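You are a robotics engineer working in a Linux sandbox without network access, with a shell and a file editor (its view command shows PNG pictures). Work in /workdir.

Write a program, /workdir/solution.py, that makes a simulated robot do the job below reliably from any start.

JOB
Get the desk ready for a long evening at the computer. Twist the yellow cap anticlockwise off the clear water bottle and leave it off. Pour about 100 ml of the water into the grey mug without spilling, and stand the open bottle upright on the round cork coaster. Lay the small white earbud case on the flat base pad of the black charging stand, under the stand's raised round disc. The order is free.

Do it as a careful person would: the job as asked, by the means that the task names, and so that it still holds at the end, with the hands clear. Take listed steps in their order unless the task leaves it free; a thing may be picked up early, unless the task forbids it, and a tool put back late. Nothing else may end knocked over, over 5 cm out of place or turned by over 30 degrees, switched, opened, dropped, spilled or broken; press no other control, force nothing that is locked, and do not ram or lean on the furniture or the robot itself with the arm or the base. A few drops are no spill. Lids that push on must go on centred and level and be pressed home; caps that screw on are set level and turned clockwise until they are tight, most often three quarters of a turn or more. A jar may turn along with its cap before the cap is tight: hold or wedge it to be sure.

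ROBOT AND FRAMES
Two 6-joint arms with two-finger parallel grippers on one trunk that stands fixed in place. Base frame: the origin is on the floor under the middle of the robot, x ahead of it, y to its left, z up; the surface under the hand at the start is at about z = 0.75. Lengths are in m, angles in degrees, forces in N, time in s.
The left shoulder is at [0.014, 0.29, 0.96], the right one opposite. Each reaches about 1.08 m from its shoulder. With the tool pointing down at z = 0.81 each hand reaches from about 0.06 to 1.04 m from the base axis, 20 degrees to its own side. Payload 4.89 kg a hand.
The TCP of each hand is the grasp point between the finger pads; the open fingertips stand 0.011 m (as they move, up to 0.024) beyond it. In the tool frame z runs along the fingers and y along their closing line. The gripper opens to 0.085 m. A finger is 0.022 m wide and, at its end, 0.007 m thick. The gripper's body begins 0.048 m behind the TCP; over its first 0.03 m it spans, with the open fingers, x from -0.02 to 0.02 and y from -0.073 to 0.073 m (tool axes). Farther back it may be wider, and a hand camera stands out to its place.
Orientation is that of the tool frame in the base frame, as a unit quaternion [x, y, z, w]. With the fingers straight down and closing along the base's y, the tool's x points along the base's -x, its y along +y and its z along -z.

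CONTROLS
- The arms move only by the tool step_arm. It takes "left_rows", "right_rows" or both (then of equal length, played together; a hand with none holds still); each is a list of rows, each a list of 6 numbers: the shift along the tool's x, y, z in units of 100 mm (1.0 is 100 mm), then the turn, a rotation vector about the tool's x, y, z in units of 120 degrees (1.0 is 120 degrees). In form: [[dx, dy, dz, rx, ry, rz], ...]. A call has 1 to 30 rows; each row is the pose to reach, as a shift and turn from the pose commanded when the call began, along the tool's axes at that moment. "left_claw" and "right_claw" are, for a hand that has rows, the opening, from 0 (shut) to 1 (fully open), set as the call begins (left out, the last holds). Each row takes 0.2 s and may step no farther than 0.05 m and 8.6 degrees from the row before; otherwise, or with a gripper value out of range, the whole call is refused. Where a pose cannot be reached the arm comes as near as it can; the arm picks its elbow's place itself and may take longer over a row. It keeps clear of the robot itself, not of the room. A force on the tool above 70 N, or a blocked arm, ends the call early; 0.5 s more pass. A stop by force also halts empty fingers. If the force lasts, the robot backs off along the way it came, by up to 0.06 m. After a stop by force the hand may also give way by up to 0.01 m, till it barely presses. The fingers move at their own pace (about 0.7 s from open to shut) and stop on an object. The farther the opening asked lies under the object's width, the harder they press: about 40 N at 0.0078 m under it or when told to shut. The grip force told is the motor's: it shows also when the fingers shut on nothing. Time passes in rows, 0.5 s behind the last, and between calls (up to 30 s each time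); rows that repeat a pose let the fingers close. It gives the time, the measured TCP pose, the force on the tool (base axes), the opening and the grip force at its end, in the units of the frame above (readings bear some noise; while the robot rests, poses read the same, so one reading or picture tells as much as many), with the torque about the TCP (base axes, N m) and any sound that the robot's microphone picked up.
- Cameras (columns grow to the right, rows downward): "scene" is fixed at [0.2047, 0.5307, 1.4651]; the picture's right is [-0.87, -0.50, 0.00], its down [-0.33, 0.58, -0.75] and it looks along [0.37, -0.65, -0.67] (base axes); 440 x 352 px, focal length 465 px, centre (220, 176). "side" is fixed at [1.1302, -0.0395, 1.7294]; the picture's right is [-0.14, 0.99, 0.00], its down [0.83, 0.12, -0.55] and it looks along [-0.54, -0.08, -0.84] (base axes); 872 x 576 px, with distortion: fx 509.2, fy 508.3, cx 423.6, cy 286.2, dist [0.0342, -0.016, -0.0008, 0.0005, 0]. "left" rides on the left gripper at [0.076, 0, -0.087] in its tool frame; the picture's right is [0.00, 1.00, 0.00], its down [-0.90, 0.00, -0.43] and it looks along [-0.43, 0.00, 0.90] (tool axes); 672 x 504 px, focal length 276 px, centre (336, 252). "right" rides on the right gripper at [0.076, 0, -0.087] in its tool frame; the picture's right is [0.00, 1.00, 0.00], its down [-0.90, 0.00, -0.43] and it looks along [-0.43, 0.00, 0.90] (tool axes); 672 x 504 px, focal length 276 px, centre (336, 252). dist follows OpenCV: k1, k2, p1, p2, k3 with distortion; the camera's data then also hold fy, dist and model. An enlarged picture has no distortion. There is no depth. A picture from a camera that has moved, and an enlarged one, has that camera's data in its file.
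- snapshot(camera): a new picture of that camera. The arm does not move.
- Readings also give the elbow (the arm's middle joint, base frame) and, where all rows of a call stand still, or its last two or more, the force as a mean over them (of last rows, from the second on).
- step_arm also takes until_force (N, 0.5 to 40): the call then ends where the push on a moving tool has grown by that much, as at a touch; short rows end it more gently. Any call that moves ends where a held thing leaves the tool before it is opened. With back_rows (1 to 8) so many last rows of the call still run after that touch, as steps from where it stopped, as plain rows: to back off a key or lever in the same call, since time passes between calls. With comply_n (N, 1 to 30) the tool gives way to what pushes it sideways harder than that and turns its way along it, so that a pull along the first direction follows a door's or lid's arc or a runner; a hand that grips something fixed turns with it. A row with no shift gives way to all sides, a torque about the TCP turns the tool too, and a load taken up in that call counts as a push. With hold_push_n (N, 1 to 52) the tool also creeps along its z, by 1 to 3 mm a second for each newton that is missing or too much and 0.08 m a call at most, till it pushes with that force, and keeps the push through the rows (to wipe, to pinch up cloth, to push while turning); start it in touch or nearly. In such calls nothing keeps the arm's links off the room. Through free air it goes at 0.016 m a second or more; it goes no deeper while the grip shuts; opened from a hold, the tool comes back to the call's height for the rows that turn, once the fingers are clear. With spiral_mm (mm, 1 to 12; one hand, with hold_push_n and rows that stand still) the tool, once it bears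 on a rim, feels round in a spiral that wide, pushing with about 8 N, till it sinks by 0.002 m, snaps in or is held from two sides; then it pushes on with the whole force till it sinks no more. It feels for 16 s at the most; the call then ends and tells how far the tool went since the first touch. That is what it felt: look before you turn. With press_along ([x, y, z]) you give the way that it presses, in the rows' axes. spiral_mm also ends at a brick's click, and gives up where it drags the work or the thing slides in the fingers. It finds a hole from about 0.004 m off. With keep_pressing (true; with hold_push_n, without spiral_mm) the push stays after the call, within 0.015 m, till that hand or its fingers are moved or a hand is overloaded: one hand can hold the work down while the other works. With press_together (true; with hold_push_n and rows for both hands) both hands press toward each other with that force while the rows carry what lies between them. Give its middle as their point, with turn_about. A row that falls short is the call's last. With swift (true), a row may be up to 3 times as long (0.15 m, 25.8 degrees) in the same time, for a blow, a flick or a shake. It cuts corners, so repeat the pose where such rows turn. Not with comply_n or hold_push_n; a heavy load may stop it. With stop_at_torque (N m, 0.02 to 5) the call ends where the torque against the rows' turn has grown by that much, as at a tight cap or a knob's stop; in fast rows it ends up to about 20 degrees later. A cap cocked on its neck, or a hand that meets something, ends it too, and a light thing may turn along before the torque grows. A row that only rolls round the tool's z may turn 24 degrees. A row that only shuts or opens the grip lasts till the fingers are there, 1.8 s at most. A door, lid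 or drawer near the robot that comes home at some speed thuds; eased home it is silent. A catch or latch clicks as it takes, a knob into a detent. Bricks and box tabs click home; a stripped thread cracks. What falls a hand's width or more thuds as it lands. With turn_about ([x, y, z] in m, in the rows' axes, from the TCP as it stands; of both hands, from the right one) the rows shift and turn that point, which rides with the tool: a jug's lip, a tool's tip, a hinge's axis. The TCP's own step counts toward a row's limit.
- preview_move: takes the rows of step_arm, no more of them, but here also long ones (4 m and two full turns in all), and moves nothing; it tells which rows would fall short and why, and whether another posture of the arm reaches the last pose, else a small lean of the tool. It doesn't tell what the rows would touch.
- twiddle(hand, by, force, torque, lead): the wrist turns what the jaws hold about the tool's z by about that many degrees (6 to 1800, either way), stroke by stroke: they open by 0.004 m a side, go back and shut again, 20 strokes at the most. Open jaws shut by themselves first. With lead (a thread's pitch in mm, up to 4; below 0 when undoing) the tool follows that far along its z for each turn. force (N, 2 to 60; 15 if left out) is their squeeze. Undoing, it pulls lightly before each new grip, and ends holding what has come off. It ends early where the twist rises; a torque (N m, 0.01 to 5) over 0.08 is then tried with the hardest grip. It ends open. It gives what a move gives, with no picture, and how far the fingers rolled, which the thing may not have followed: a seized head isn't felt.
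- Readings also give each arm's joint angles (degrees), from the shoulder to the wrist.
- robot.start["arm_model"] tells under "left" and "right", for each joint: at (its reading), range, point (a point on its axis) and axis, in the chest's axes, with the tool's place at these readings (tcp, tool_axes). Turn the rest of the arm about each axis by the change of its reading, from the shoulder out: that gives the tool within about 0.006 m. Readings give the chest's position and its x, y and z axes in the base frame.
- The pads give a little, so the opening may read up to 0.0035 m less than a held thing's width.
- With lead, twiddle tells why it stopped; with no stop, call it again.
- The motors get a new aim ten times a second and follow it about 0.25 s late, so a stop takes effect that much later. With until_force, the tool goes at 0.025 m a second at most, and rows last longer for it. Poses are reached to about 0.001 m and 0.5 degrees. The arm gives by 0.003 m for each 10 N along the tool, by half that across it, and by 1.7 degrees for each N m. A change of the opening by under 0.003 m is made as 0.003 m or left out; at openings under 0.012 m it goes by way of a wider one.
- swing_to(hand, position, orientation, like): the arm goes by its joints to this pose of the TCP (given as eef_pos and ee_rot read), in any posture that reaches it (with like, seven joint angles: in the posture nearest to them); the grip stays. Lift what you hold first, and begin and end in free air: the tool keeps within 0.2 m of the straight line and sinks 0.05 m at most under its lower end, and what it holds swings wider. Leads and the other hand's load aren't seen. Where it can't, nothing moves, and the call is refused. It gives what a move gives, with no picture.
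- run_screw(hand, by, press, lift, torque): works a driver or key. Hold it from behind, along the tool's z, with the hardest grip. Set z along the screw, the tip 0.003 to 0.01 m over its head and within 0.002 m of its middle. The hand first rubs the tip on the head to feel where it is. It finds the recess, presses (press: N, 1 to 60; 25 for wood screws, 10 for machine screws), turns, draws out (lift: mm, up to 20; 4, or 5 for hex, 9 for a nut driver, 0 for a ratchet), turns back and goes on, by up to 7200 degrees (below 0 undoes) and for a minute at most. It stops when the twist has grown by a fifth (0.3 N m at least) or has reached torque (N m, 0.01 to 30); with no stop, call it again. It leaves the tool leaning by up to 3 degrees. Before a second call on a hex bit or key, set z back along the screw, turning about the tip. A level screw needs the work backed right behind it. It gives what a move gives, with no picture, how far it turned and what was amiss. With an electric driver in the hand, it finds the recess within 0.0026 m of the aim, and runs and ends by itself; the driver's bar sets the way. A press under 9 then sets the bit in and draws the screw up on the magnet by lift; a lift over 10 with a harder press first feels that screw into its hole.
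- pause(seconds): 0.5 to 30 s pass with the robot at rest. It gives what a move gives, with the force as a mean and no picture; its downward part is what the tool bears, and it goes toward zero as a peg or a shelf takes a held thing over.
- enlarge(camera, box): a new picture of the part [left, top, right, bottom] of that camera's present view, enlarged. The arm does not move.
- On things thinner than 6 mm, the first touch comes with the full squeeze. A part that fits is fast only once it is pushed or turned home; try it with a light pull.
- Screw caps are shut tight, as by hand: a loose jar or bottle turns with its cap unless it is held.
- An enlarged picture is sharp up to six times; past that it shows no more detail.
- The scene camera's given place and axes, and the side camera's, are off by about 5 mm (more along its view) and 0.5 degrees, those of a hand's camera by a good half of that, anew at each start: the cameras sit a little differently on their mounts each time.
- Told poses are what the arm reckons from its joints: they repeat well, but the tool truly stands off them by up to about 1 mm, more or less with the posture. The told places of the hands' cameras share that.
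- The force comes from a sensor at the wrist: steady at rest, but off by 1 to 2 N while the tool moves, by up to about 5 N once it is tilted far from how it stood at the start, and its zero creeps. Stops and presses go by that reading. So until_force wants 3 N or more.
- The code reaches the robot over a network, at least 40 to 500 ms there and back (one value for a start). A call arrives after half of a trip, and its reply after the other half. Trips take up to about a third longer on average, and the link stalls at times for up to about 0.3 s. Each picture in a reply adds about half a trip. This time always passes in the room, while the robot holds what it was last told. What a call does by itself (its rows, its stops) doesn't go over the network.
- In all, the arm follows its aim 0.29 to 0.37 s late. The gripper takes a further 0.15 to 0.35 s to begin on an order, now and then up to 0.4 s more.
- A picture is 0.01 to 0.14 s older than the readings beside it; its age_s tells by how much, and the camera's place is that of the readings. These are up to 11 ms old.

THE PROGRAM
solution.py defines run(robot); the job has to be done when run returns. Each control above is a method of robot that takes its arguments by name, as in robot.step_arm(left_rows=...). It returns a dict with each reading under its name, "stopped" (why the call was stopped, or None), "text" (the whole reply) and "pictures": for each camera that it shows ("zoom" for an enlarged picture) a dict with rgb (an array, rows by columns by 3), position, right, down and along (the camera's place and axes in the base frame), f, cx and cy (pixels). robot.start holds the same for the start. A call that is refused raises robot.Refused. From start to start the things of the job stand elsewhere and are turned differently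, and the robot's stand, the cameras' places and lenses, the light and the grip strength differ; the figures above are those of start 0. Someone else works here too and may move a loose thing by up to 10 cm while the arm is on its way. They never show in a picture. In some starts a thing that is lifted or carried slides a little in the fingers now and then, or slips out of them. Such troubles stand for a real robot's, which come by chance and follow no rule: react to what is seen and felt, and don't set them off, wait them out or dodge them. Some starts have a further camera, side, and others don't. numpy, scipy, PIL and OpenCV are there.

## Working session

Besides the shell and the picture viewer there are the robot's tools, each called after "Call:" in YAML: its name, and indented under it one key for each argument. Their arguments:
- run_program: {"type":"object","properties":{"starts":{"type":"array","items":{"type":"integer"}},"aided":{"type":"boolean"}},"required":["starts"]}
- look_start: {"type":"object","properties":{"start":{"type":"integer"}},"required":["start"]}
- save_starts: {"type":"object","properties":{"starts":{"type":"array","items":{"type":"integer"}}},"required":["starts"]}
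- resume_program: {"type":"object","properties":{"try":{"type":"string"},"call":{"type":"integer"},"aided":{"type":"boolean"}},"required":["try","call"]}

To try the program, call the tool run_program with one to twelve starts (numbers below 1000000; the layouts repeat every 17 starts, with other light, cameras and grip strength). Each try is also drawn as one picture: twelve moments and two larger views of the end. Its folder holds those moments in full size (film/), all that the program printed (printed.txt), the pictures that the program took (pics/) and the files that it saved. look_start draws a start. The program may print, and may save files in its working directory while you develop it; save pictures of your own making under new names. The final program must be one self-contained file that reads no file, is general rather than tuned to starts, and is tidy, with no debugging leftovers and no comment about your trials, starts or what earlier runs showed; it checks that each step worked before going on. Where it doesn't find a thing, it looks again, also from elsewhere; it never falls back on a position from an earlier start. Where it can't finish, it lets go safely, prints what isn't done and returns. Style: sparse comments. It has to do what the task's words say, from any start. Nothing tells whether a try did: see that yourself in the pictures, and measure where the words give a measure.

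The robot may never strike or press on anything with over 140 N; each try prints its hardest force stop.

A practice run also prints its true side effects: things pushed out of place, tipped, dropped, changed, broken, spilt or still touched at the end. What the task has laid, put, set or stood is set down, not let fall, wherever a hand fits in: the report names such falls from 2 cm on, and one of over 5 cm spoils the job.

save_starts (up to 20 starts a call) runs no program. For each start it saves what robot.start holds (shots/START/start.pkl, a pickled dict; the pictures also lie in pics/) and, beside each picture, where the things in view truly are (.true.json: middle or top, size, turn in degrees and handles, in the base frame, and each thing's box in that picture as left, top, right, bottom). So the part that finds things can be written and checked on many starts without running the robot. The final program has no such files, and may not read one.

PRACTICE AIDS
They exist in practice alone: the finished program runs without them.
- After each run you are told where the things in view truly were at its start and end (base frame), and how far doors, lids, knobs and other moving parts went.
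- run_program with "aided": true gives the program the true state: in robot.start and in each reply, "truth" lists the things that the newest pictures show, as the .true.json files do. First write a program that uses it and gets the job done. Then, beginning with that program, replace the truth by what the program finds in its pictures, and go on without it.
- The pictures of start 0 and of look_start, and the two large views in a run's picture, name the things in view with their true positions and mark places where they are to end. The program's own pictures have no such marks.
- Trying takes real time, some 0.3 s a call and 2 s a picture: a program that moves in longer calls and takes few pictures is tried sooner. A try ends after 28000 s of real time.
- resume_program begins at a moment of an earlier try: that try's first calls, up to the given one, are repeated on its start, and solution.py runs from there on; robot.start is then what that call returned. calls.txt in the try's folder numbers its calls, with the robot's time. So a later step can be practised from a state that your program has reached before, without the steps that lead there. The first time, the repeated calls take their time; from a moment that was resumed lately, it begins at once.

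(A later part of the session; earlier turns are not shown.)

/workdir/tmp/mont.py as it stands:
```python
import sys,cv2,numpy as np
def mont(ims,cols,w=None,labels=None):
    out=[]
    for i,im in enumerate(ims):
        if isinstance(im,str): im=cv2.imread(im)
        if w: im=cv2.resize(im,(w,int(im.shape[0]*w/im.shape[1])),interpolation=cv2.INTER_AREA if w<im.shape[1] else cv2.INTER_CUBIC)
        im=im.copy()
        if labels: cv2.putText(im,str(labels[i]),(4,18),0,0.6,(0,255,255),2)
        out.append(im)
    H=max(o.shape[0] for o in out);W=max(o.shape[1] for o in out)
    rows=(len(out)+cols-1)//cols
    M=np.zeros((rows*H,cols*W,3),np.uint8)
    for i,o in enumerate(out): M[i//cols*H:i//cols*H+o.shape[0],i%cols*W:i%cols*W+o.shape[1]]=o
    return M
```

```bash
cd /workdir; ls; ls dev tmp runs | head -100; cat dev/p0_base.py; cat dev/p1_vision.py
```

```text
dev
pics
runs
shots
solution.py
start0
tmp
dev:
core0.py
e1.py
e2.py
e3.py
e4.py
e5.py
p0_base.py
p1_vision.py

runs:
002_start1
003_start1
004_start1
005_start1
006_start1
008_start1000
008_start17
008_start19
008_start20
008_start22
008_start24
008_start26
008_start27
008_start33

tmp:
a.png
b.png
c.png
m.py
mont.py
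t1.py
u.py
"""Open the water bottle, pour 100 ml into the mug, stand the bottle on the coaster
and lay the earbud case on the charging stand.

The left hand holds the bottle. The right hand does the rest, and its camera does the looking.
"""
import math

import cv2
import numpy as np
from scipy.optimize import least_squares
from scipy.spatial.transform import Rotation

DESK = 0.75
UP = np.array([0.0, 0.0, 1.0])

# Sizes of the things; heights count from their feet.
BOTTLE_R, BOTTLE_H, NECK_R, RING_H = 0.032, 0.213, 0.012, 0.2005
CAP_R, CAP_H, CAP_TOP = 0.016, 0.013, 0.216
MUG_R, MUG_H, MUG_FLOOR = 0.039, 0.095, 0.006
COASTER_R, COASTER_H = 0.05, 0.006
CASE_L, CASE_W, CASE_H = 0.058, 0.044, 0.026
PAD_H = 0.017
# The stand's frame: origin in the middle of the pad, x towards the stem.
PUCK, PUCK_R = np.array([0.013, -0.0415, 0.0826]), 0.014
DISC, DISC_R = np.array([0.004, 0.029, 0.1133]), 0.030


class Stuck(Exception):
    pass


# ---------------------------------------------------------------- geometry

def unit(v):
    return np.asarray(v, float) / np.linalg.norm(v)


def heading(deg):
    a = np.radians(deg)
    return np.stack([np.cos(a), np.sin(a), 0 * a], -1)


def bearing(v):
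    return math.degrees(math.atan2(v[1], v[0]))


def wrap(deg, period=360):
    return (deg + period / 2) % period - period / 2


def spin(deg):
    return np.column_stack([heading(deg), heading(deg + 90), UP])


def at(xy, height=0.0):
    return np.array([xy[0], xy[1], DESK + height])


def apart(a, b):
    return math.hypot(a[0] - b[0], a[1] - b[1])


def aim(yaw, dip, roll=0.0):
    """Tool axes with the fingers along yaw, dip degrees below level; at roll 0 the camera is on top."""
    z = heading(yaw) * math.cos(math.radians(dip)) - UP * math.sin(math.radians(dip))
    y = heading(yaw - 90)
    return np.column_stack([np.cross(y, z), y, z]) @ spin(roll)


def down(yaw):
    return aim(yaw, 90, 180)


def rounded(length, width, corner, n):
    """Points and outward normals round a rectangle with round corners."""
    a = np.linspace(0, 90, 8)
    signs = ((1, 1), (-1, 1), (-1, -1), (1, -1))
    line = np.vstack([heading(a + 90 * k) * corner + [sx * (length / 2 - corner), sy * (width / 2 - corner), 0]
                      for k, (sx, sy) in enumerate(signs)])
    normal = np.vstack([heading(a + 90 * k) for k in range(4)])
    line, normal = np.vstack([line, line[:1]]), np.vstack([normal, normal[:1]])
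    s = np.r_[0, np.cumsum(np.linalg.norm(np.diff(line, axis=0), axis=1) + 1e-9)]
    t = np.linspace(0, s[-1], n, endpoint=False)
    return tuple(np.column_stack([np.interp(t, s, c) for c in part.T]) for part in (line, normal))


def circle(radius, n):
    normal = heading(np.arange(n) * 360 / n)
    return normal * radius, normal


# ---------------------------------------------------------------- pictures

EYE = np.array([0.076, 0.0, -0.087])
EYE_AXES = np.array([[0, 1, 0], [-0.9017, 0, -0.4323], [-0.4323, 0, 0.9017]]).T
FRAME, FOCAL = (672, 504), 275.8
# The hand's own fingers and body in its camera's picture.
OWN_HAND = np.array([[0, 385], [140, 350], [195, 288], [255, 288], [245, 370], [245, 430], [427, 430],
                     [427, 370], [417, 288], [477, 288], [532, 350], [672, 385], [672, 504], [0, 504]])


class View:
    def __init__(self, picture, mount=np.zeros(6), tint=np.ones(3)):
        axes = np.column_stack([picture[k] for k in ('right', 'down', 'along')])
        self.eye = picture['position'] + axes @ mount[:3]
        self.axes = axes @ Rotation.from_rotvec(mount[3:]).as_matrix()
        self.f = picture['f']
        self.centre = np.array([picture['cx'], picture['cy']]) - 0.5
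        self.rgb = picture['rgb'].astype(np.float32) / tint.astype(np.float32)
        self.seen = np.ones(self.rgb.shape[:2], np.float32)
        hand = (OWN_HAND - np.array(FRAME) / 2) * self.f / FOCAL + self.centre
        cv2.fillPoly(self.seen, [hand.astype(np.int32)], 0)
        self.channels = {}

    def pixel(self, points):
        c = (np.asarray(points) - self.eye) @ self.axes
        return c[..., :2] / np.maximum(c[..., 2:], 1e-3) * self.f + self.centre

    def ray(self, pixels):
        u = (np.asarray(pixels) - self.centre) / self.f
        return np.concatenate([u, np.ones_like(u[..., :1])], -1) @ self.axes.T

    def channel(self, name):
        if name not in self.channels:
            r, g, b = cv2.split(cv2.GaussianBlur(self.rgb, (0, 0), 0.7) + 8)
            top, low = np.maximum(np.maximum(r, g), b), np.minimum(np.minimum(r, g), b)
            hue = (g - b) / np.maximum(r - b, 4)
            self.channels[name] = {
                'light': lambda: np.log((r + g + b) / 3),
                'white': lambda: np.clip(2 * low - top, 0, 255) / 128,
                'yellow': lambda: np.clip((np.minimum(r, g) - b) / top * 3 - 0.4, 0, 1) * np.clip(hue * 8 - 4.9, 0, 1),
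                'cork': lambda: np.clip((r - b) / 70, 0, 1),
                'blue': lambda: np.log(b / r),
            }[name]().astype(np.float32)
        return self.channels[name]

    def read(self, image, pixels):
        """Values of an image at rows by columns of pixels; NaN where they are not seen."""
        image = self.channel(image) if isinstance(image, str) else image
        u = pixels.astype(np.float32)
        values = cv2.remap(image, u, None, cv2.INTER_LINEAR)
        values[cv2.remap(self.seen, u, None, cv2.INTER_LINEAR) < 0.99] = np.nan
        return values

    def sample(self, image, points):
        return self.read(image, self.pixel(points))


def grid(x0, x1, y0, y1, step, height=0.0):
    x, y = np.meshgrid(np.arange(x0, x1, step), np.arange(y0, y1, step), indexing='ij')
    return np.stack([x, y, np.full_like(x, DESK + height)], -1)


def desk_tint(pictures):
    """Colour cast of the camera, taking the dark desk top as grey."""
    points = grid(0.5, 0.9, -0.4, 0.3, 0.005)
    views = [View(p) for p in pictures]
    colours = np.vstack([v.sample(v.rgb, points).reshape(-1, 3) for v in views])
    colours = colours[np.isfinite(colours[:, 0]) & (colours.min(1) > 20)]
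    return np.median(colours / colours.mean(1, keepdims=True), axis=0)


def calibrate(pictures):
    """How the hand's camera sits on its mount, from features seen in several pictures."""
    sift = cv2.SIFT_create(contrastThreshold=0.012)
    found = []
    for p in pictures:
        grey = (np.sqrt(cv2.cvtColor(p['rgb'], cv2.COLOR_RGB2GRAY) / 255) * 255).astype(np.uint8)
        points, codes = sift.detectAndCompute(grey, View(p).seen.astype(np.uint8))
        found.append((np.array([k.pt for k in points]) - 0.25, codes))
    pairs = []
    for i in range(len(pictures)):
        for j in range(i):
            if min(len(found[i][0]), len(found[j][0])) < 2:
                continue
            matches = cv2.BFMatcher().knnMatch(found[i][1], found[j][1], k=2)
            good = [(m.queryIdx, m.trainIdx) for m, n in matches if m.distance < 0.8 * n.distance]
            if good:
                a, b = np.array(good).T
                pairs.append((i, j, found[i][0][a], found[j][0][b]))
    bare = [dict(p, rgb=p['rgb'][:1, :1]) for p in pictures]

    def meet(mount):
        views = [View(p, mount) for p in bare]
        gaps, heights = [], []
        for i, j, a, b in pairs:
            ra, rb, base = views[i].ray(a), views[j].ray(b), views[j].eye - views[i].eye
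            n = np.cross(ra, rb)
            nn = (n * n).sum(1) + 1e-12
            gaps.append(n @ base / np.sqrt(nn))
            heights.append(views[i].eye[2] + ra[:, 2] * (np.cross(base, rb) * n).sum(1) / nn - DESK)
        return np.concatenate(gaps), np.concatenate(heights)

    mount = np.zeros(6)
    if not pairs:
        return mount
    spread = np.array([0.003] * 3 + [math.radians(0.3)] * 3)
    for gate, level in ((0.012, None), (0.003, None), (0.002, 0.006), (0.002, 0.003)):
        gaps, heights = meet(mount)
        use = (np.abs(gaps) < gate) & (heights > -0.03) & (heights < 0.25)
        if use.sum() < 40:
            return np.zeros(6)
        flat = np.zeros_like(use)
        if level:
            tries = np.arange(-0.008, 0.0081, 0.0005)
            top = max(tries, key=lambda h: (use & (np.abs(heights - h) < 0.0015)).sum())
            flat = use & (np.abs(heights - top) < level)

        def misfit(x):
            gaps, heights = meet(x * spread)
            return np.r_[gaps[use] / 0.0008, heights[flat] / 0.002, x]

        mount = least_squares(misfit, mount / spread, loss='soft_l1', diff_step=1e-3, x_scale=1.0).x * spread
    return mount


def search(view, channel, outline, height, inside, outside, area, yaws=(0,), step=0.002):
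    """Places (score, x, y, yaw) where the channel is high inside the outline and low all round it."""
    points = grid(*area, step, height)
    flat = view.sample(channel, points)
    rows, cols = flat.shape
    pad = int((np.abs(outline[0]).max() * 1.5 + outside) / step) + 2
    flat = np.pad(cv2.blur(np.nan_to_num(flat), (2, 2), anchor=(0, 0)) * 0 + flat, pad, constant_values=np.nan)

    def shifted(offset):
        i, j = pad + np.round(offset[:2] / step).astype(int)
        return flat[i:i + rows, j:j + cols]

    scores = []
    for yaw in yaws:
        edge, normal = (part @ spin(yaw).T for part in outline)
        steps = np.nan_to_num([shifted(p - inside * n) - shifted(p + outside * n) for p, n in zip(edge, normal)])
        scores.append(np.sort(steps, axis=0)[len(edge) // 8:len(edge) // 2].mean(0))
    best, turn = np.max(scores, axis=0), np.argmax(scores, axis=0)
    places = []
    for _ in range(3):
        i, j = np.unravel_index(best.argmax(), best.shape)
        places.append((best[i, j], *points[i, j, :2], yaws[turn[i, j]]))
        best[np.linalg.norm(points - points[i, j], axis=-1) < 0.03] = -1
    return places


def fit_edges(view, parts, place, reach=0.005, turns=False):
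    """Refines a place (x, y, yaw). Each part is (channel, points, outward directions, tangents).

    Returns the place and the share of the points that lie on an edge falling outwards."""
    points, outward, tangent = (np.vstack([part[k] for part in parts]) for k in (1, 2, 3))
    owner = np.concatenate([[k] * len(part[1]) for k, part in enumerate(parts)])
    scale = view.f / np.linalg.norm(at(place, points[:, 2].mean()) - view.eye)
    x = np.r_[place, 0.0]
    free = np.array([1, 1, turns, 1], bool)

    def pixels(x, shift=0):
        return view.pixel((points + outward * x[3] + shift) @ spin(x[2]).T + at(x))

    for width in (reach, reach / 2, reach / 3):
        here = pixels(x)
        normal = (pixels(x, tangent * 1e-4) - here)[:, ::-1] * [1, -1]
        normal /= np.linalg.norm(normal, axis=1, keepdims=True) + 1e-12
        normal *= np.sign(((pixels(x, outward * 1e-4) - here) * normal).sum(1, keepdims=True))
        offsets = np.linspace(-1, 1, 41) * max(width * scale, 2.5)
        lines = here[:, None] + offsets[None, :, None] * normal[:, None]
        values = np.zeros(lines.shape[:2], np.float32)
        for k, part in enumerate(parts):
            values[owner == k] = view.read(part[0], lines[owner == k])
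        fall = np.nan_to_num(values[:, :-4] - values[:, 4:])
        target = lines[np.arange(len(lines)), fall.argmax(1) + 2]
        strong = fall.max(1) > 0.012
        if strong.sum() < 8:
            return np.asarray(place, float), 0.0

        def misfit(change):
            y = x.copy()
            y[free] += change
            return np.r_[(((pixels(y) - target) * normal).sum(1) / scale)[strong], y[3]] * 1000

        fit = least_squares(misfit, np.zeros(free.sum()), loss='cauchy', f_scale=0.6,
                            x_scale=np.array([0.001, 0.001, 1, 0.001])[free])
        x[free] += fit.x
    close = (np.abs(fit.fun[:-1]) < max(1.0, 700 / scale)).sum() / len(points)
    return x[:3], close if abs(x[3]) < 0.003 else 0.0


def level_part(channel, outline, height):
    return channel, outline[0] + height * UP, outline[1], np.cross(UP, outline[1])


# channel, outline, height, inner and outer margin, least contrast
LOOKS = {
    'bottle': ('yellow', lambda n: circle(CAP_R, n), CAP_TOP - 0.004, 0.006, 0.014, 0.3),
    'cap': ('yellow', lambda n: circle(CAP_R, n), CAP_H - 0.003, 0.006, 0.008, 0.3),
    'neck': ('yellow', lambda n: circle(CAP_R, n), RING_H, 0.001, 0.006, 0.1),
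    'mug': ('light', lambda n: circle(MUG_R - 0.0005, n), MUG_H - 0.001, 0.002, 0.005, 0.15),
    'coaster': ('cork', lambda n: circle(COASTER_R, n), COASTER_H - 0.001, 0.006, 0.006, 0.3),
    'case': ('white', lambda n: rounded(CASE_L - 0.001, CASE_W - 0.001, 0.012, n), CASE_H - 0.003, 0.005, 0.009, 0.4),
    'puck': ('white', lambda n: circle(PUCK_R, n), PAD_H + PUCK[2], 0.009, 0.012, 0.4),
}
WORK_AREA = (0.34, 1.14, -0.7, 0.6)


def spot(view, name, near=None, radius=0.15, raised=0.0):
    """Candidates (score, x, y, yaw) for a thing in one view, the best first."""
    channel, outline, height, inside, outside, least = LOOKS[name]
    area = WORK_AREA if near is None else (near[0] - radius, near[0] + radius, near[1] - radius, near[1] + radius)
    yaws = range(-90, 90, 15) if name == 'case' else (0,)
    places = search(view, channel, outline(16), height + raised, inside, outside, area, yaws,
                    0.002 if near is None else 0.0015)
    return [p for p in places if p[0] > least]


def agree(views, name):
    """The place (x, y, yaw) on which most views agree, or None."""
    found = [(k, p) for k, view in enumerate(views) for p in spot(view, name)]
    groups = [[p for j, p in found if apart(p[1:], seed[1:]) < 0.015] for _, seed in found]
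    groups = [np.array(g) for g in groups if len(g) > 1]
    if not groups:
        return None
    best = max(groups, key=lambda g: g[:, 0].sum())
    return np.r_[np.median(best[:, 1:3], axis=0), best[best[:, 0].argmax(), 3]]


def measure(view, name, near, radius=0.15, raised=0.0):
    """The exact place (x, y, yaw) of a thing in a close view, or None."""
    channel, outline, height = LOOKS[name][:3]
    for _, *place in spot(view, name, near, radius, raised):
        place, share = fit_edges(view, [level_part(channel, outline(64), height + raised)], place, turns=name == 'case')
        if share > 0.55:
            return place
    return None


def stand_parts():
    edge, normal = rounded(0.093, 0.111, 0.02, 140)
    front = normal[:, 0] < -0.45
    edge, normal = edge[front] + [0.0135, 0, 0], normal[front]
    facing = aim(180, -30)
    ring, out = (part @ facing.T for part in circle(PUCK_R, 28))
    stem = np.linspace([0.04, 0, PAD_H + 0.004], [0.04, 0, PAD_H + 0.05], 10)
    side = np.tile([0.0, 1, 0], (10, 1))
    return [level_part('light', (edge, normal), PAD_H - 0.001),
            ('white', ring + PUCK + PAD_H * UP, out, np.cross(facing[:, 2], out)),
            ('light', np.vstack([stem + 0.0042 * side, stem - 0.0042 * side]), np.vstack([-side, side]),
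             np.tile(UP, (20, 1)))]


def measure_stand(view, near):
    """The pad's place (x, y, yaw): its white puck gives a first fix, the base's black front the turn."""
    parts = stand_parts()
    _, edge, normal, _ = parts[0]
    stem = np.linspace([0.04, 0, PAD_H + 0.008], [0.04, 0, PAD_H + 0.05], 12)
    dark = np.vstack([edge - 0.007 * UP, stem])
    light = np.vstack([edge - 0.005 * normal, stem + [0, 0.009, 0]])
    for _, x, y, _ in spot(view, 'puck', near):
        places = [np.r_[(np.array([x, y, 0]) - spin(yaw) @ PUCK)[:2], yaw] for yaw in range(-60, 61, 2)]

        def contrast(place):
            values = view.sample('light', np.array([light, dark]) @ spin(place[2]).T + at(place))
            return np.clip(np.nan_to_num(values[0] - values[1]), -1, 0.7).mean()

        place = max(places, key=contrast)
        if contrast(place) > 0.25:
            place, share = fit_edges(view, parts, place, turns=True)
            if share > 0.55:
                return place
    return None


def handle_bearing(views, mug):
    """Direction of the mug's handle: a pale bar beside the rim in every view. None if unclear."""
    yaws = np.arange(0, 360, 3)
    reach = np.linspace(0.046, 0.068, 8)
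    height = np.interp(reach, [0.046, 0.056, 0.068], [0.078, 0.077, 0.067])
    bar = at(mug) + heading(yaws)[:, None] * reach[:, None] + height[:, None] * UP
    side = heading(yaws + 90)[:, None] * 0.013
    scores = []
    for view in views:
        middle, left, right = (view.sample('light', bar + k * side) for k in (0, 1, -1))
        scores.append(np.clip(np.nan_to_num(middle - np.maximum(left, right)), -0.1, 0.3).mean(1))
    score = np.mean(scores, axis=0)
    best = yaws[score.argmax()]
    rival = score[np.abs(wrap(yaws - best)) > 25].max()
    return float(best) if score.max() > max(rival, 0) + 0.04 else None
```

```bash
cd /workdir; cat dev/core0.py; cat tmp/t1.py; cat tmp/u.py
```

```text
import math, json, pickle
import numpy as np, cv2
from scipy.spatial.transform import Rotation as Rot

UP = np.array([0., 0., 1.])
def unit(v):
    v = np.asarray(v, float); return v / np.linalg.norm(v)
def rot(axis, deg):
    return Rot.from_rotvec(unit(axis) * math.radians(deg)).as_matrix()
def heading(deg):
    return np.array([math.cos(math.radians(deg)), math.sin(math.radians(deg)), 0.])
def aim(yaw, dip, roll=0.):
    """tool z towards compass direction yaw, dip below level; camera on top at roll 0"""
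    z = heading(yaw) * math.cos(math.radians(dip)) - UP * math.sin(math.radians(dip))
    y = heading(yaw - 90)
    return np.column_stack([np.cross(y, z), y, z]) @ rot(UP, roll)

L1, L2, OFF, L4, L5 = 0.425, 0.392, 0.134, 0.1, 0.242
MIR = np.diag([1., -1., 1.])
BASE = np.array([0.06, -0.42, 0.96])
LIM = np.array([[-170, 170], [-95, 112], [2, 164], [-66, 273], [-170, 170], [-175, 175]], float)
def fk(hand, q):
    a, b, c, d, e, f = np.radians(q)
    u = np.array([math.cos(a), math.sin(a), 0]); n = np.array([-u[1], u[0], 0])
    el = BASE + L1 * (u * math.sin(b) + UP * math.cos(b))
    w1 = el + L2 * (u * math.sin(b + c) + UP * math.cos(b + c))
    ph = b + c - d
    w = u * math.cos(ph) - UP * math.sin(ph)
    d0 = -UP * math.cos(ph) - u * math.sin(ph)
    z = d0 * math.sin(e) + n * math.cos(e)
    x0 = -w; y0 = np.cross(z, x0)
    x = x0 * math.cos(f) + y0 * math.sin(f)
    w2 = w1 + OFF * n; w3 = w2 + L4 * w
    p = w3 + L5 * z
    R = np.column_stack([x, np.cross(z, x), z])
    pts = np.array([BASE + 0.138 * n, el + 0.138 * n, el, w1, w2, w3])
    if hand == 'left':
        return MIR @ p, MIR @ R @ MIR, pts @ MIR
    return p, R, pts
def ik(hand, p, R, flip):
    """flip=+1: wrist as at the start; -1: wrist turned over"""
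    if hand == 'left': p, R = MIR @ p, MIR @ R @ MIR
    z = R[:, 2]; c = p - L5 * z - BASE
    r = math.hypot(c[0], c[1])
    if r <= OFF: return None
    a = math.atan2(c[1], c[0]) - math.asin(OFF / r)
    u = np.array([math.cos(a), math.sin(a), 0]); n = np.array([-u[1], u[0], 0])
    e = flip * math.acos(np.clip(z @ n, -1, 1))
    if abs(math.sin(e)) < 1e-3: return None
    d0 = (z - n * math.cos(e)) / math.sin(e)
    ph = math.atan2(-d0 @ u, -d0[2])
    w = u * math.cos(ph) - UP * math.sin(ph)
    w1 = c - L4 * w
    X, Z = w1 @ u, w1[2]
    k = (X * X + Z * Z - L1 * L1 - L2 * L2) / (2 * L1 * L2)
    if abs(k) > 1: return None
    cc = math.acos(k)
    b = math.atan2(X, Z) - math.atan2(L2 * math.sin(cc), L1 + L2 * k)
    x0 = -w; y0 = np.cross(z, x0)
    f = math.atan2(R[:, 0] @ y0, R[:, 0] @ x0)
    q = np.degrees([a, b, cc, b + cc - ph, e, f])
    q[3] = (q[3] + 76) % 360 - 76
    return q

def six(j): return np.array([j[0], j[1], j[3], j[4], j[5], j[6]], float)
def seven(q): return [float(v) for v in (q[0], q[1], 0, q[2], q[3], q[4], q[5])]

class Bot:
    def __init__(s, robot):
        s.r = robot; s.last = robot.start; s.state = dict(robot.start); s.n = 0
    def take(s, rep, show=False):
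        s.last = rep; s.state.update(rep)
        if show: print(rep['text'])
        elif rep.get('stopped'): print('STOPPED', rep['stopped'])
        return rep
    def pose(s, h):
        return np.array(s.state[h + '_eef_pos'], float), Rot.from_quat(s.state[h + '_ee_rot']).as_matrix()
    def q(s, h): return six(s.state[h + '_joint angles'])
    def rows(s, h, poses):
        p0, R0 = s.pose(h)
        return [[float(v) for v in np.r_[R0.T @ (p - p0) * 10, Rot.from_matrix(R0.T @ R).as_rotvec(degrees=True) / 120]] for p, R in poses]
    def line(s, p0, R0, p1, R1, step=0.04, turn=7.5):
        rv = Rot.from_matrix(R0.T @ R1).as_rotvec()
        n = max(1, math.ceil(np.linalg.norm(p1 - p0) / step), math.ceil(math.degrees(np.linalg.norm(rv)) / turn))
        return [(p0 + (p1 - p0) * i / n, R0 @ Rot.from_rotvec(rv * i / n).as_matrix()) for i in range(1, n + 1)]
    def path(s, h, poses, claw=None, show=False, **kw):
        for i in range(0, len(poses), 29):
            part = poses[i:i + 29]
            a = {h + '_rows': s.rows(h, part + part[-1:])}
            if claw is not None: a[h + '_claw'] = claw
            rep = s.take(s.r.step_arm(**a, **kw), show)
            if rep['stopped']: break
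        return rep
    def move(s, h, p, R=None, step=0.04, turn=7.5, **kw):
        p0, R0 = s.pose(h)
        return s.path(h, s.line(p0, R0, np.asarray(p, float), R0 if R is None else R, step, turn), **kw)
    def claw(s, h, c, show=False, n=1):
        return s.take(s.r.step_arm(**{h + '_rows': [[0.] * 6] * n, h + '_claw': c}), show)
    def swing(s, h, p, R, flip=1, show=False):
        q = ik(h, np.asarray(p, float), R, flip)
        print('swing', h, np.round(p, 3), None if q is None else q.round(0))
        return s.take(s.r.swing_to(hand=h, position=[float(v) for v in p], orientation=[float(v) for v in Rot.from_matrix(R).as_quat()], like=seven(q)), show)
    def snap(s, cam):
        return s.take(s.r.snapshot(camera=cam))['pictures'][cam]
    def zoom(s, cam, box):
        return s.take(s.r.enlarge(camera=cam, box=[int(v) for v in box]))['pictures']['zoom']
def truth(rep, name, top=False):
    for t in rep['truth']['things'] if isinstance(rep['truth'], dict) else rep['truth']:
        if t['name'] == name and ('top' in t) == top: return t
CAM = np.array([0.076, 0, -0.087])
def look_pose(eye, at, roll=0):
    d = unit(np.asarray(at, float) - eye)
    yaw = math.degrees(math.atan2(d[1], d[0])); dip = math.degrees(math.asin(-d[2]))
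    R = aim(yaw, dip - 25.6)
    return np.asarray(eye) - R @ CAM, R
def look_under(eye, at):
    d = unit(np.asarray(at, float) - eye)
    yaw = math.degrees(math.atan2(d[1], d[0])); dip = math.degrees(math.asin(-d[2]))
    R = aim(yaw, dip + 25.6, 180)
    return np.asarray(eye) - R @ CAM, R
def proj(pic, P):
    d = np.asarray(P, float) - pic['position']
    z = d @ pic['along']
    return np.stack([pic['cx'] + pic['f'] * (d @ pic['right']) / z, pic['cy'] + pic['f'] * (d @ pic['down']) / z], -1)
def zoom_at(b, cam, P, half):
    pic = b.snap(cam); u = proj(pic, P); H, W = pic['rgb'].shape[:2]
    h = half * pic['f'] / ((np.asarray(P) - pic['position']) @ pic['along'])
    return b.zoom(cam, [max(0, u[0] - h), max(0, u[1] - h), min(W, u[0] + h), min(H, u[1] + h)])
def brief(b, h):
    s = b.state
    print(' ', s['time_s'], h, s[h + '_eef_pos'], 'F', s[h + '_contact_force'], s.get(h + '_mean force'), 'M', s[h + '_moment'], 'w', s[h + '_width'], 'g', s[h + '_grip_force'], s[h + '_joint angles'])
def zoom_quick(b, cam, P, half):
    p, R = b.pose(cam)
    pic = dict(position=p + R @ CAM, right=R[:, 1], down=R @ [-0.9017, 0, -0.4323], along=R @ [-0.4323, 0, 0.9017], f=275.8, cx=336, cy=252)
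    u = proj(pic, P); h = half * pic['f'] / ((np.asarray(P) - pic['position']) @ pic['along'])
    return b.zoom(cam, [max(0, u[0] - h * 4 / 3), max(0, u[1] - h), min(672, u[0] + h * 4 / 3), min(504, u[1] + h)])
def pour_pose(M, yaw, th, side=1, top=0.128):
    R = aim(yaw, 0, side * th); d = side * heading(yaw - 90); t = math.radians(th)
    a = R[:, 0]; n = d * math.cos(t) - UP * math.sin(t)
    h = np.interp(th, [0, 30, 45, 60, 70, 80, 90], [0.15, 0.10, 0.07, 0.048, 0.036, 0.028, 0.024])
    back = np.interp(th, [0, 45, 60, 90], [0.07, 0.025, 0.012, 0.012])
    lip = M - back * d + h * UP
    return lip - 0.012 * n - top * a, R
import sys; sys.path.insert(0,'/workdir/tmp')
from u import load, mont, glob, json
import time
exec(open('/workdir/dev/p0_base.py').read()+open('/workdir/dev/p1_vision.py').read())
np.set_printoptions(suppress=True,precision=1,linewidth=200)
for R in sorted(glob.glob('/workdir/runs/008_*')):
    T=json.load(open(R+'/truth.json'))
    pics=[load(f) for f in sorted(glob.glob(R+'/pics/*_right.png'))[1:]]
    Z=[load(f) for f in sorted(glob.glob(R+'/pics/*_zoom.png'))]
    t=time.time(); m=calibrate(pics); tint=desk_tint(pics); t1=time.time()-t
    V=[View(p,m,tint) for p in pics]
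    tr={'bottle':np.r_[T['lid']['centre'][:2],0],'mug':np.r_[(np.array(T['mug']['centre'])-0.019*heading(T['mug']['yaw']))[:2],0],'coaster':np.r_[T['coaster_top']['top'][:2],0],'case':np.r_[T['earbud case']['centre'][:2],T['earbud case']['yaw']]}
    pad=np.array(T['charging stand base pad_top']['top']); tr['puck']=np.r_[(pad+spin(11)@PUCK)[:2],0]; tr['stand']=np.r_[pad[:2],11]
    def err(n,p): return None if p is None else np.r_[(p[:2]-tr[n][:2])*1000,wrap(p[2]-tr[n][2],180)][:3 if n in('case','stand') else 2]
    print(R[-8:],m[:3]*1000,np.degrees(m[3:]).round(2).tolist(),tint.round(2).tolist(),round(t1,1))
    t=time.time();A={n:agree(V,n) for n in ('bottle','mug','coaster','case','puck')}
    print('   survey',*[f'{n} {err(n,p)}' for n,p in A.items()],round(time.time()-t,1))
    for mm in (m,np.zeros(6)):
        ZV=[View(p,mm,tint) for p in Z]
        print('   close ',*[f'{n} {err(n,measure(v,n,tr[n]))}' for n,v in zip(('bottle','mug','case'),ZV)],'stand',err('stand',measure_stand(ZV[3],tr['puck'])))
    h=handle_bearing(V+[View(Z[1],m,tint)],tr['mug']); print('   handle',h and wrap(h-T['mug']['yaw']))
import sys; sys.path.insert(0,'/workdir/dev'); sys.path.insert(0,'/workdir/tmp')
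from mont import mont
import json,cv2,numpy as np,glob,pickle,os,math
def load(f):
    f=f[:-4] if f.endswith('.png') else f
    d=json.load(open(f+'.json')); d={k:(np.array(v,float) if isinstance(v,list) else v) for k,v in d.items()}
    d['rgb']=cv2.imread(f+'.png')[:,:,::-1].copy(); return d
def ray(p,u):
    d=p['along']+p['right']*(u[0]-p['cx'])/p['f']+p['down']*(u[1]-p['cy'])/p['f']; return d/np.linalg.norm(d)
def tri(obs):
    A=np.zeros((3,3));b=np.zeros(3)
    for p,u in obs:
        d=ray(p,u);M=np.eye(3)-np.outer(d,d);A+=M;b+=M@p['position']
    return np.linalg.solve(A,b)
def pj(pic,P):
    d=np.asarray(P,float)-pic['position'];z=d@pic['along']
    return np.stack([pic['cx']+pic['f']*(d@pic['right'])/z,pic['cy']+pic['f']*(d@pic['down'])/z],-1)
def plane(p,o,a,b,n,res):
    g=(np.arange(n)-n/2)*res
    P=np.asarray(o)+g[None,:,None]*np.asarray(a)+g[:,None,None]*np.asarray(b)
    u=pj(p,P).astype(np.float32)-0.5
    return cv2.remap(p['rgb'],u[...,0],u[...,1],cv2.INTER_LINEAR)[:,:,::-1].copy()
def grid(im,res,step=0.01):
    n=im.shape[0];o=im.copy()
    for k in range(-30,31):
        x=int(round(n/2+k*step/res)); c=(0,255,255) if k%5==0 else (0,255,0)
        cv2.line(o,(x,0),(x,n),c,1);cv2.line(o,(0,x),(n,x),c,1)
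    return cv2.addWeighted(im,0.75,o,0.25,0)
```

```bash
cd /workdir; cat dev/e5.py; cat dev/e3.py | head -60; ls runs/008_start17/pics; cat runs/008_start17/truth.json | head -c 3000; cat tmp/m.py
```

```text
def run(robot):
    b = Bot(robot)
    T = {}
    def note(rep):
        for t in rep['truth']: T[t['name'] + ('_top' if 'top' in t else '')] = t
    note(robot.start)
    p, _ = b.pose('left')
    b.move('left', [p[0] - 0.05, p[1], 1.25], step=0.048)
    b.move('left', [0.33, 0.42, 1.25], aim(0, 90, 180), step=0.048)
    pics = []
    for p, R in (([0.58, -0.32, 1.18], aim(-20, 90, 180)), ([0.72, -0.16, 1.13], aim(10, 70, 180)), ([0.60, 0.08, 1.18], aim(35, 90, 180)), ([0.66, -0.10, 1.18], aim(120, 90, 180))):
        b.move('right', p, R, step=0.048, turn=8.4); brief(b, 'right')
        pics.append(b.snap('right')); note(b.last)
    pad = np.array(T['charging stand base pad_top']['top'])
    B = np.array(T['lid']['centre'])
    R = aim(0, 90, 180)
    b.move('right', B + [0, 0, 0.22] - R @ CAM, R, step=0.048, turn=8.4); zoom_quick(b, 'right', B, 0.05)
    M = np.array(T['mug']['centre']) - 0.019 * heading(T['mug']['yaw']); M[2] = 0.845
    b.move('right', M + [-0.02, 0, 0.30] - R @ CAM, R, step=0.048, turn=8.4); zoom_quick(b, 'right', M, 0.09)
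    C = np.array(T['earbud case']['centre'])
    b.move('right', C + [-0.06, 0, 0.36] - R @ CAM, R, step=0.048, turn=8.4); zoom_quick(b, 'right', C, 0.08)
    c = pad + [0.02, 0, 0.05]
    b.move('right', *look_under(np.array([pad[0] - 0.27, -0.12, 1.10]), c), step=0.048, turn=8.4); zoom_quick(b, 'right', c, 0.10); note(b.last)
    b.move('right', [0.55, -0.32, 1.2], R, step=0.048, turn=8.4)
    json.dump(T, open('truth.json', 'w'))
    try:
        b.swing('left', [0.52, 0.20, 1.15], aim(-15, 0), -1); brief(b, 'left')
    except robot.Refused as e: print('REFUSED', e)
def run(robot):
    b = Bot(robot)
    b.take(robot.pause(seconds=0.5))
    M = np.array([0.612, -0.293, 0.845])
    spot = np.array([0.52, -0.46, 0.75])
    b.move('right', spot + [0, 0, 0.28], aim(0, 90, 180))
    b.move('right', spot + [0, 0, 0.035])
    b.move('right', spot + [0, 0, 0.015], step=0.005, until_force=3, show=True)
    b.claw('right', 0.6); b.move('right', spot + [0, 0, 0.3]); b.claw('right', 1)
    b.claw('left', 0.0); brief(b, 'left')
    b.take(robot.pause(seconds=2)); brief(b, 'left')
    p, R = b.pose('left')
    b.move('left', p + [0, 0, 0.09], step=0.02)
    for i in range(3):
        b.take(robot.pause(seconds=2)); brief(b, 'left')
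    b.snap('left')
    yaw = -20; d = heading(yaw - 90)
    eye = M + 0.10 * d + [0, 0, 0.22]
    R = aim(yaw + 90, 91, 180)
    b.move('right', eye - R @ CAM, R); brief(b, 'right')
    b.snap('right'); zoom_quick(b, 'right', M - [0, 0, 0.02], 0.065)
    b.move('left', *pour_pose(M, yaw, 0), step=0.025)
    b.path('left', [pour_pose(M, yaw, t) for t in np.arange(4, 61, 4)])
    last = 60
    for th in (60, 66, 70, 72, 74, 76, 78, 80, 82):
        b.path('left', [pour_pose(M, yaw, t) for t in np.arange(last, th + .1, 1)]); last = th
        zoom_quick(b, 'right', M - [0, 0, 0.02], 0.065)
        rep = b.take(robot.pause(seconds=3)); print(th); brief(b, 'left')
        print('sound' in rep['text'] and rep['text'][-200:])
        zoom_quick(b, 'right', M - [0, 0, 0.02], 0.065)
    b.snap('left')
    print([t for t in b.last['truth'] if t['name'] in ('mug', 'water bottle')])
    b.path('left', [pour_pose(M, yaw, t) for t in np.arange(78, -1, -6)])
    b.take(robot.pause(seconds=2)); brief(b, 'left')
    b.snap('left'); zoom_quick(b, 'right', M - [0, 0, 0.02], 0.065)
000_left.json
000_left.png
000_right.json
000_right.png
000_scene.json
000_scene.png
000_side.json
000_side.png
005_right.json
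005_right.png
007_right.json
007_right.png
009_right.json
009_right.png
012_right.json
012_right.png
014_zoom.json
014_zoom.png
017_zoom.json
017_zoom.png
019_zoom.json
019_zoom.png
021_zoom.json
021_zoom.png
{"water bottle": {"name": "water bottle", "centre": [0.492, -0.046, 0.856], "size": [0.064, 0.064, 0.213], "yaw": -132.0, "tilt": 0, "foot_top_z": [0.75, 0.963]}, "mug": {"name": "mug", "centre": [0.587, -0.364, 0.797], "size": [0.116, 0.078, 0.095], "yaw": 90.0, "tilt": 0, "foot_top_z": [0.75, 0.845], "handles": [[0.587, -0.311, 0.805]]}, "coaster_top": {"name": "coaster", "top": [0.504, 0.116, 0.756], "size": [0.08, 0.08], "yaw": 124.0}, "earbud case": {"name": "earbud case", "centre": [0.627, -0.252, 0.758], "size": [0.058, 0.044, 0.016], "yaw": -160.0, "tilt": 0, "foot_top_z": [0.75, 0.766]}, "charging stand base pad_top": {"name": "charging stand base pad", "top": [0.947, -0.074, 0.767], "size": [0.07, 0.056], "yaw": -79.0}, "lid": {"name": "lid", "centre": [0.492, -0.046, 0.96], "size": [0.032, 0.032, 0.013], "yaw": -132.0, "tilt": 0, "foot_top_z": [0.953, 0.966]}, "earbud case lid": {"name": "earbud case lid", "centre": [0.627, -0.252, 0.771], "handles": [[0.62, -0.232, 0.771]], "moves": "turns", "axis": [0.94, 0.35, 0.0], "pivot": [0.635, -0.273, 0.766], "now": -0.0, "shut_open": [0.0, 105.0]}, "coaster": {"name": "coaster", "centre": [0.504, 0.116, 0.753], "size": [0.1, 0.1, 0.006], "yaw": 124.0, "tilt": 0, "foot_top_z": [0.75, 0.756]}, "phone charging disc": {"name": "phone charging disc", "centre": [0.947, -0.045, 0.881], "handles": [[0.941, -0.016, 0.881]], "moves": "turns", "axis": [-0.19, 0.98, 0.0], "pivot": [0.958, -0.043, 0.878], "now": -0.0, "shut_open": [0.0, 73.0]}, "control key": {"name": "control key", "centre": [0.809, -0.198, 0.776], "handles":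 [[0.808, -0.198, 0.781]], "moves": "slides", "axis": [0.0, 0.0, -1.0], "now": -0.0, "shut_open": [0.0, 0.004]}, "system key": {"name": "system key", "centre": [0.808, -0.222, 0.776], "handles": [[0.807, -0.221, 0.781]], "moves": "slides", "axis": [0.0, 0.0, -1.0], "now": -0.0, "shut_open": [0.0, 0.004]}, "shift key": {"name": "shift key", "centre": [0.827, -0.208, 0.776], "handles": [[0.827, -0.208, 0.782]], "moves": "slides", "axis": [0.0, 0.0, -1.0], "now": -0.0, "shut_open": [0.0, 0.004]}, "alt key": {"name": "alt key", "centre": [0.807, -0.245, 0.776], "handles": [[0.806, -0.245, 0.781]], "moves": "slides", "axis": [0.0, 0.0, -1.0], "now": -0.0, "shut_open": [0.0, 0.004]}, "pen": {"name": "pen", "centre": [0.683, -0.15, 0.755], "size": [0.142, 0.012, 0.01], "yaw": -88.0, "tilt": 0, "foot_top_z": [0.75, 0.76]}, "caps lock key": {"name": "caps lock key", "centre": [0.847, -0.204, 0.777], "handles": [[0.846, -0.204, 0.782]], "moves": "slides", "axis": [0.0, 0.0, -1.0], "now": -0.0, "shut_open": [0.0, 0.004]}, "letter z key": {"name": "letter z key", "centre": [0.826, -0.239, 0.776], "handles": [[0.826, -0.239, 0.782]], "moves": "slides", "axis": [0.0, 0.0, -1.0], "now": -0.0, "shut_open": [0.0, 0.004]}, "long watch strap": {"name": "long watch strap", "centre": [0.727, -0.15, 0.752], "moves": "turns", "axis": [1.0, 0.03, 0.0], "pivot": [0.726, -0.109, 0.752], "now": 0.8, "shut_openimport sys;sys.path.insert(0,'/workdir/tmp')
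from mont import *
import os
out,cols,w=sys.argv[1],int(sys.argv[2]),int(sys.argv[3])
fs=sys.argv[4:]
cv2.imwrite(out,mont(fs,cols,w,[os.path.basename(f)[:-4] for f in fs]))
```

View /workdir/start0/pics/000_side.png

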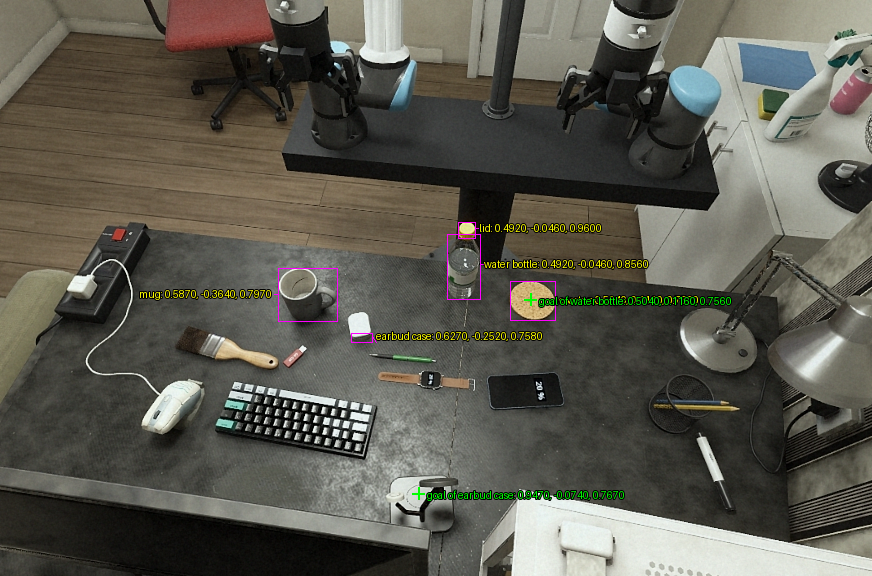

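View /workdir/start0/pics/000_scene.png

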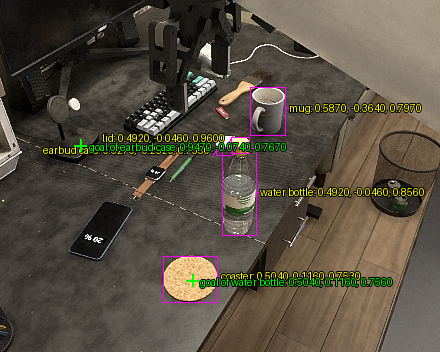

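```bash
cd /workdir; python3 tmp/m.py tmp/a.png 2 672 runs/008_start17/pics/0{05,07,09,12}_right.png; python3 tmp/m.py tmp/b.png 3 560 shots/{0,1,2,3,5,9}/pics/000_right.png 2>&1 | tail -1; ls shots/0 shots/0/pics; cat runs/008_start17/printed.txt
```

```text
shots/0:
pics
start.pkl

shots/0/pics:
000_left.json
000_left.png
000_left.true.json
000_right.json
000_right.png
000_right.true.json
000_scene.json
000_scene.png
000_scene.true.json
000_side.json
000_side.png
000_side.true.json
  5.3 right [0.5799, -0.3195, 1.1799] F [0.1, -0.1, -0.3] None M [0.01, -0.01, 0.02] w 0.0851 g 0.0 [-3.7, 3.0, 0.0, 81.5, 84.5, 90.0, 16.4]
  7.6 right [0.7196, -0.1594, 1.1298] F [-0.5, -1.1, 0.1] None M [0.15, -0.05, 0.04] w 0.0851 g 0.0 [10.7, 17.9, 0.0, 78.1, 115.9, 90.2, 0.4]
  10.0 right [0.6001, 0.0793, 1.1805] F [0.0, 0.0, 0.1] None M [0.01, 0.0, -0.02] w 0.0851 g 0.2 [32.3, 35.9, 0.0, 36.7, 72.6, 90.2, -2.4]
  13.4 right [0.6612, -0.0999, 1.1799] F [0.0, 0.4, -0.1] None M [-0.06, -0.01, 0.0] w 0.0851 g 0.1 [16.7, 25.6, 0.0, 52.7, 78.3, 90.0, -103.6]
swing left [0.52 0.2  1.15] [  6. -18. 125.  17. -81.   0.]
REFUSED it found no way there; nothing moved
```

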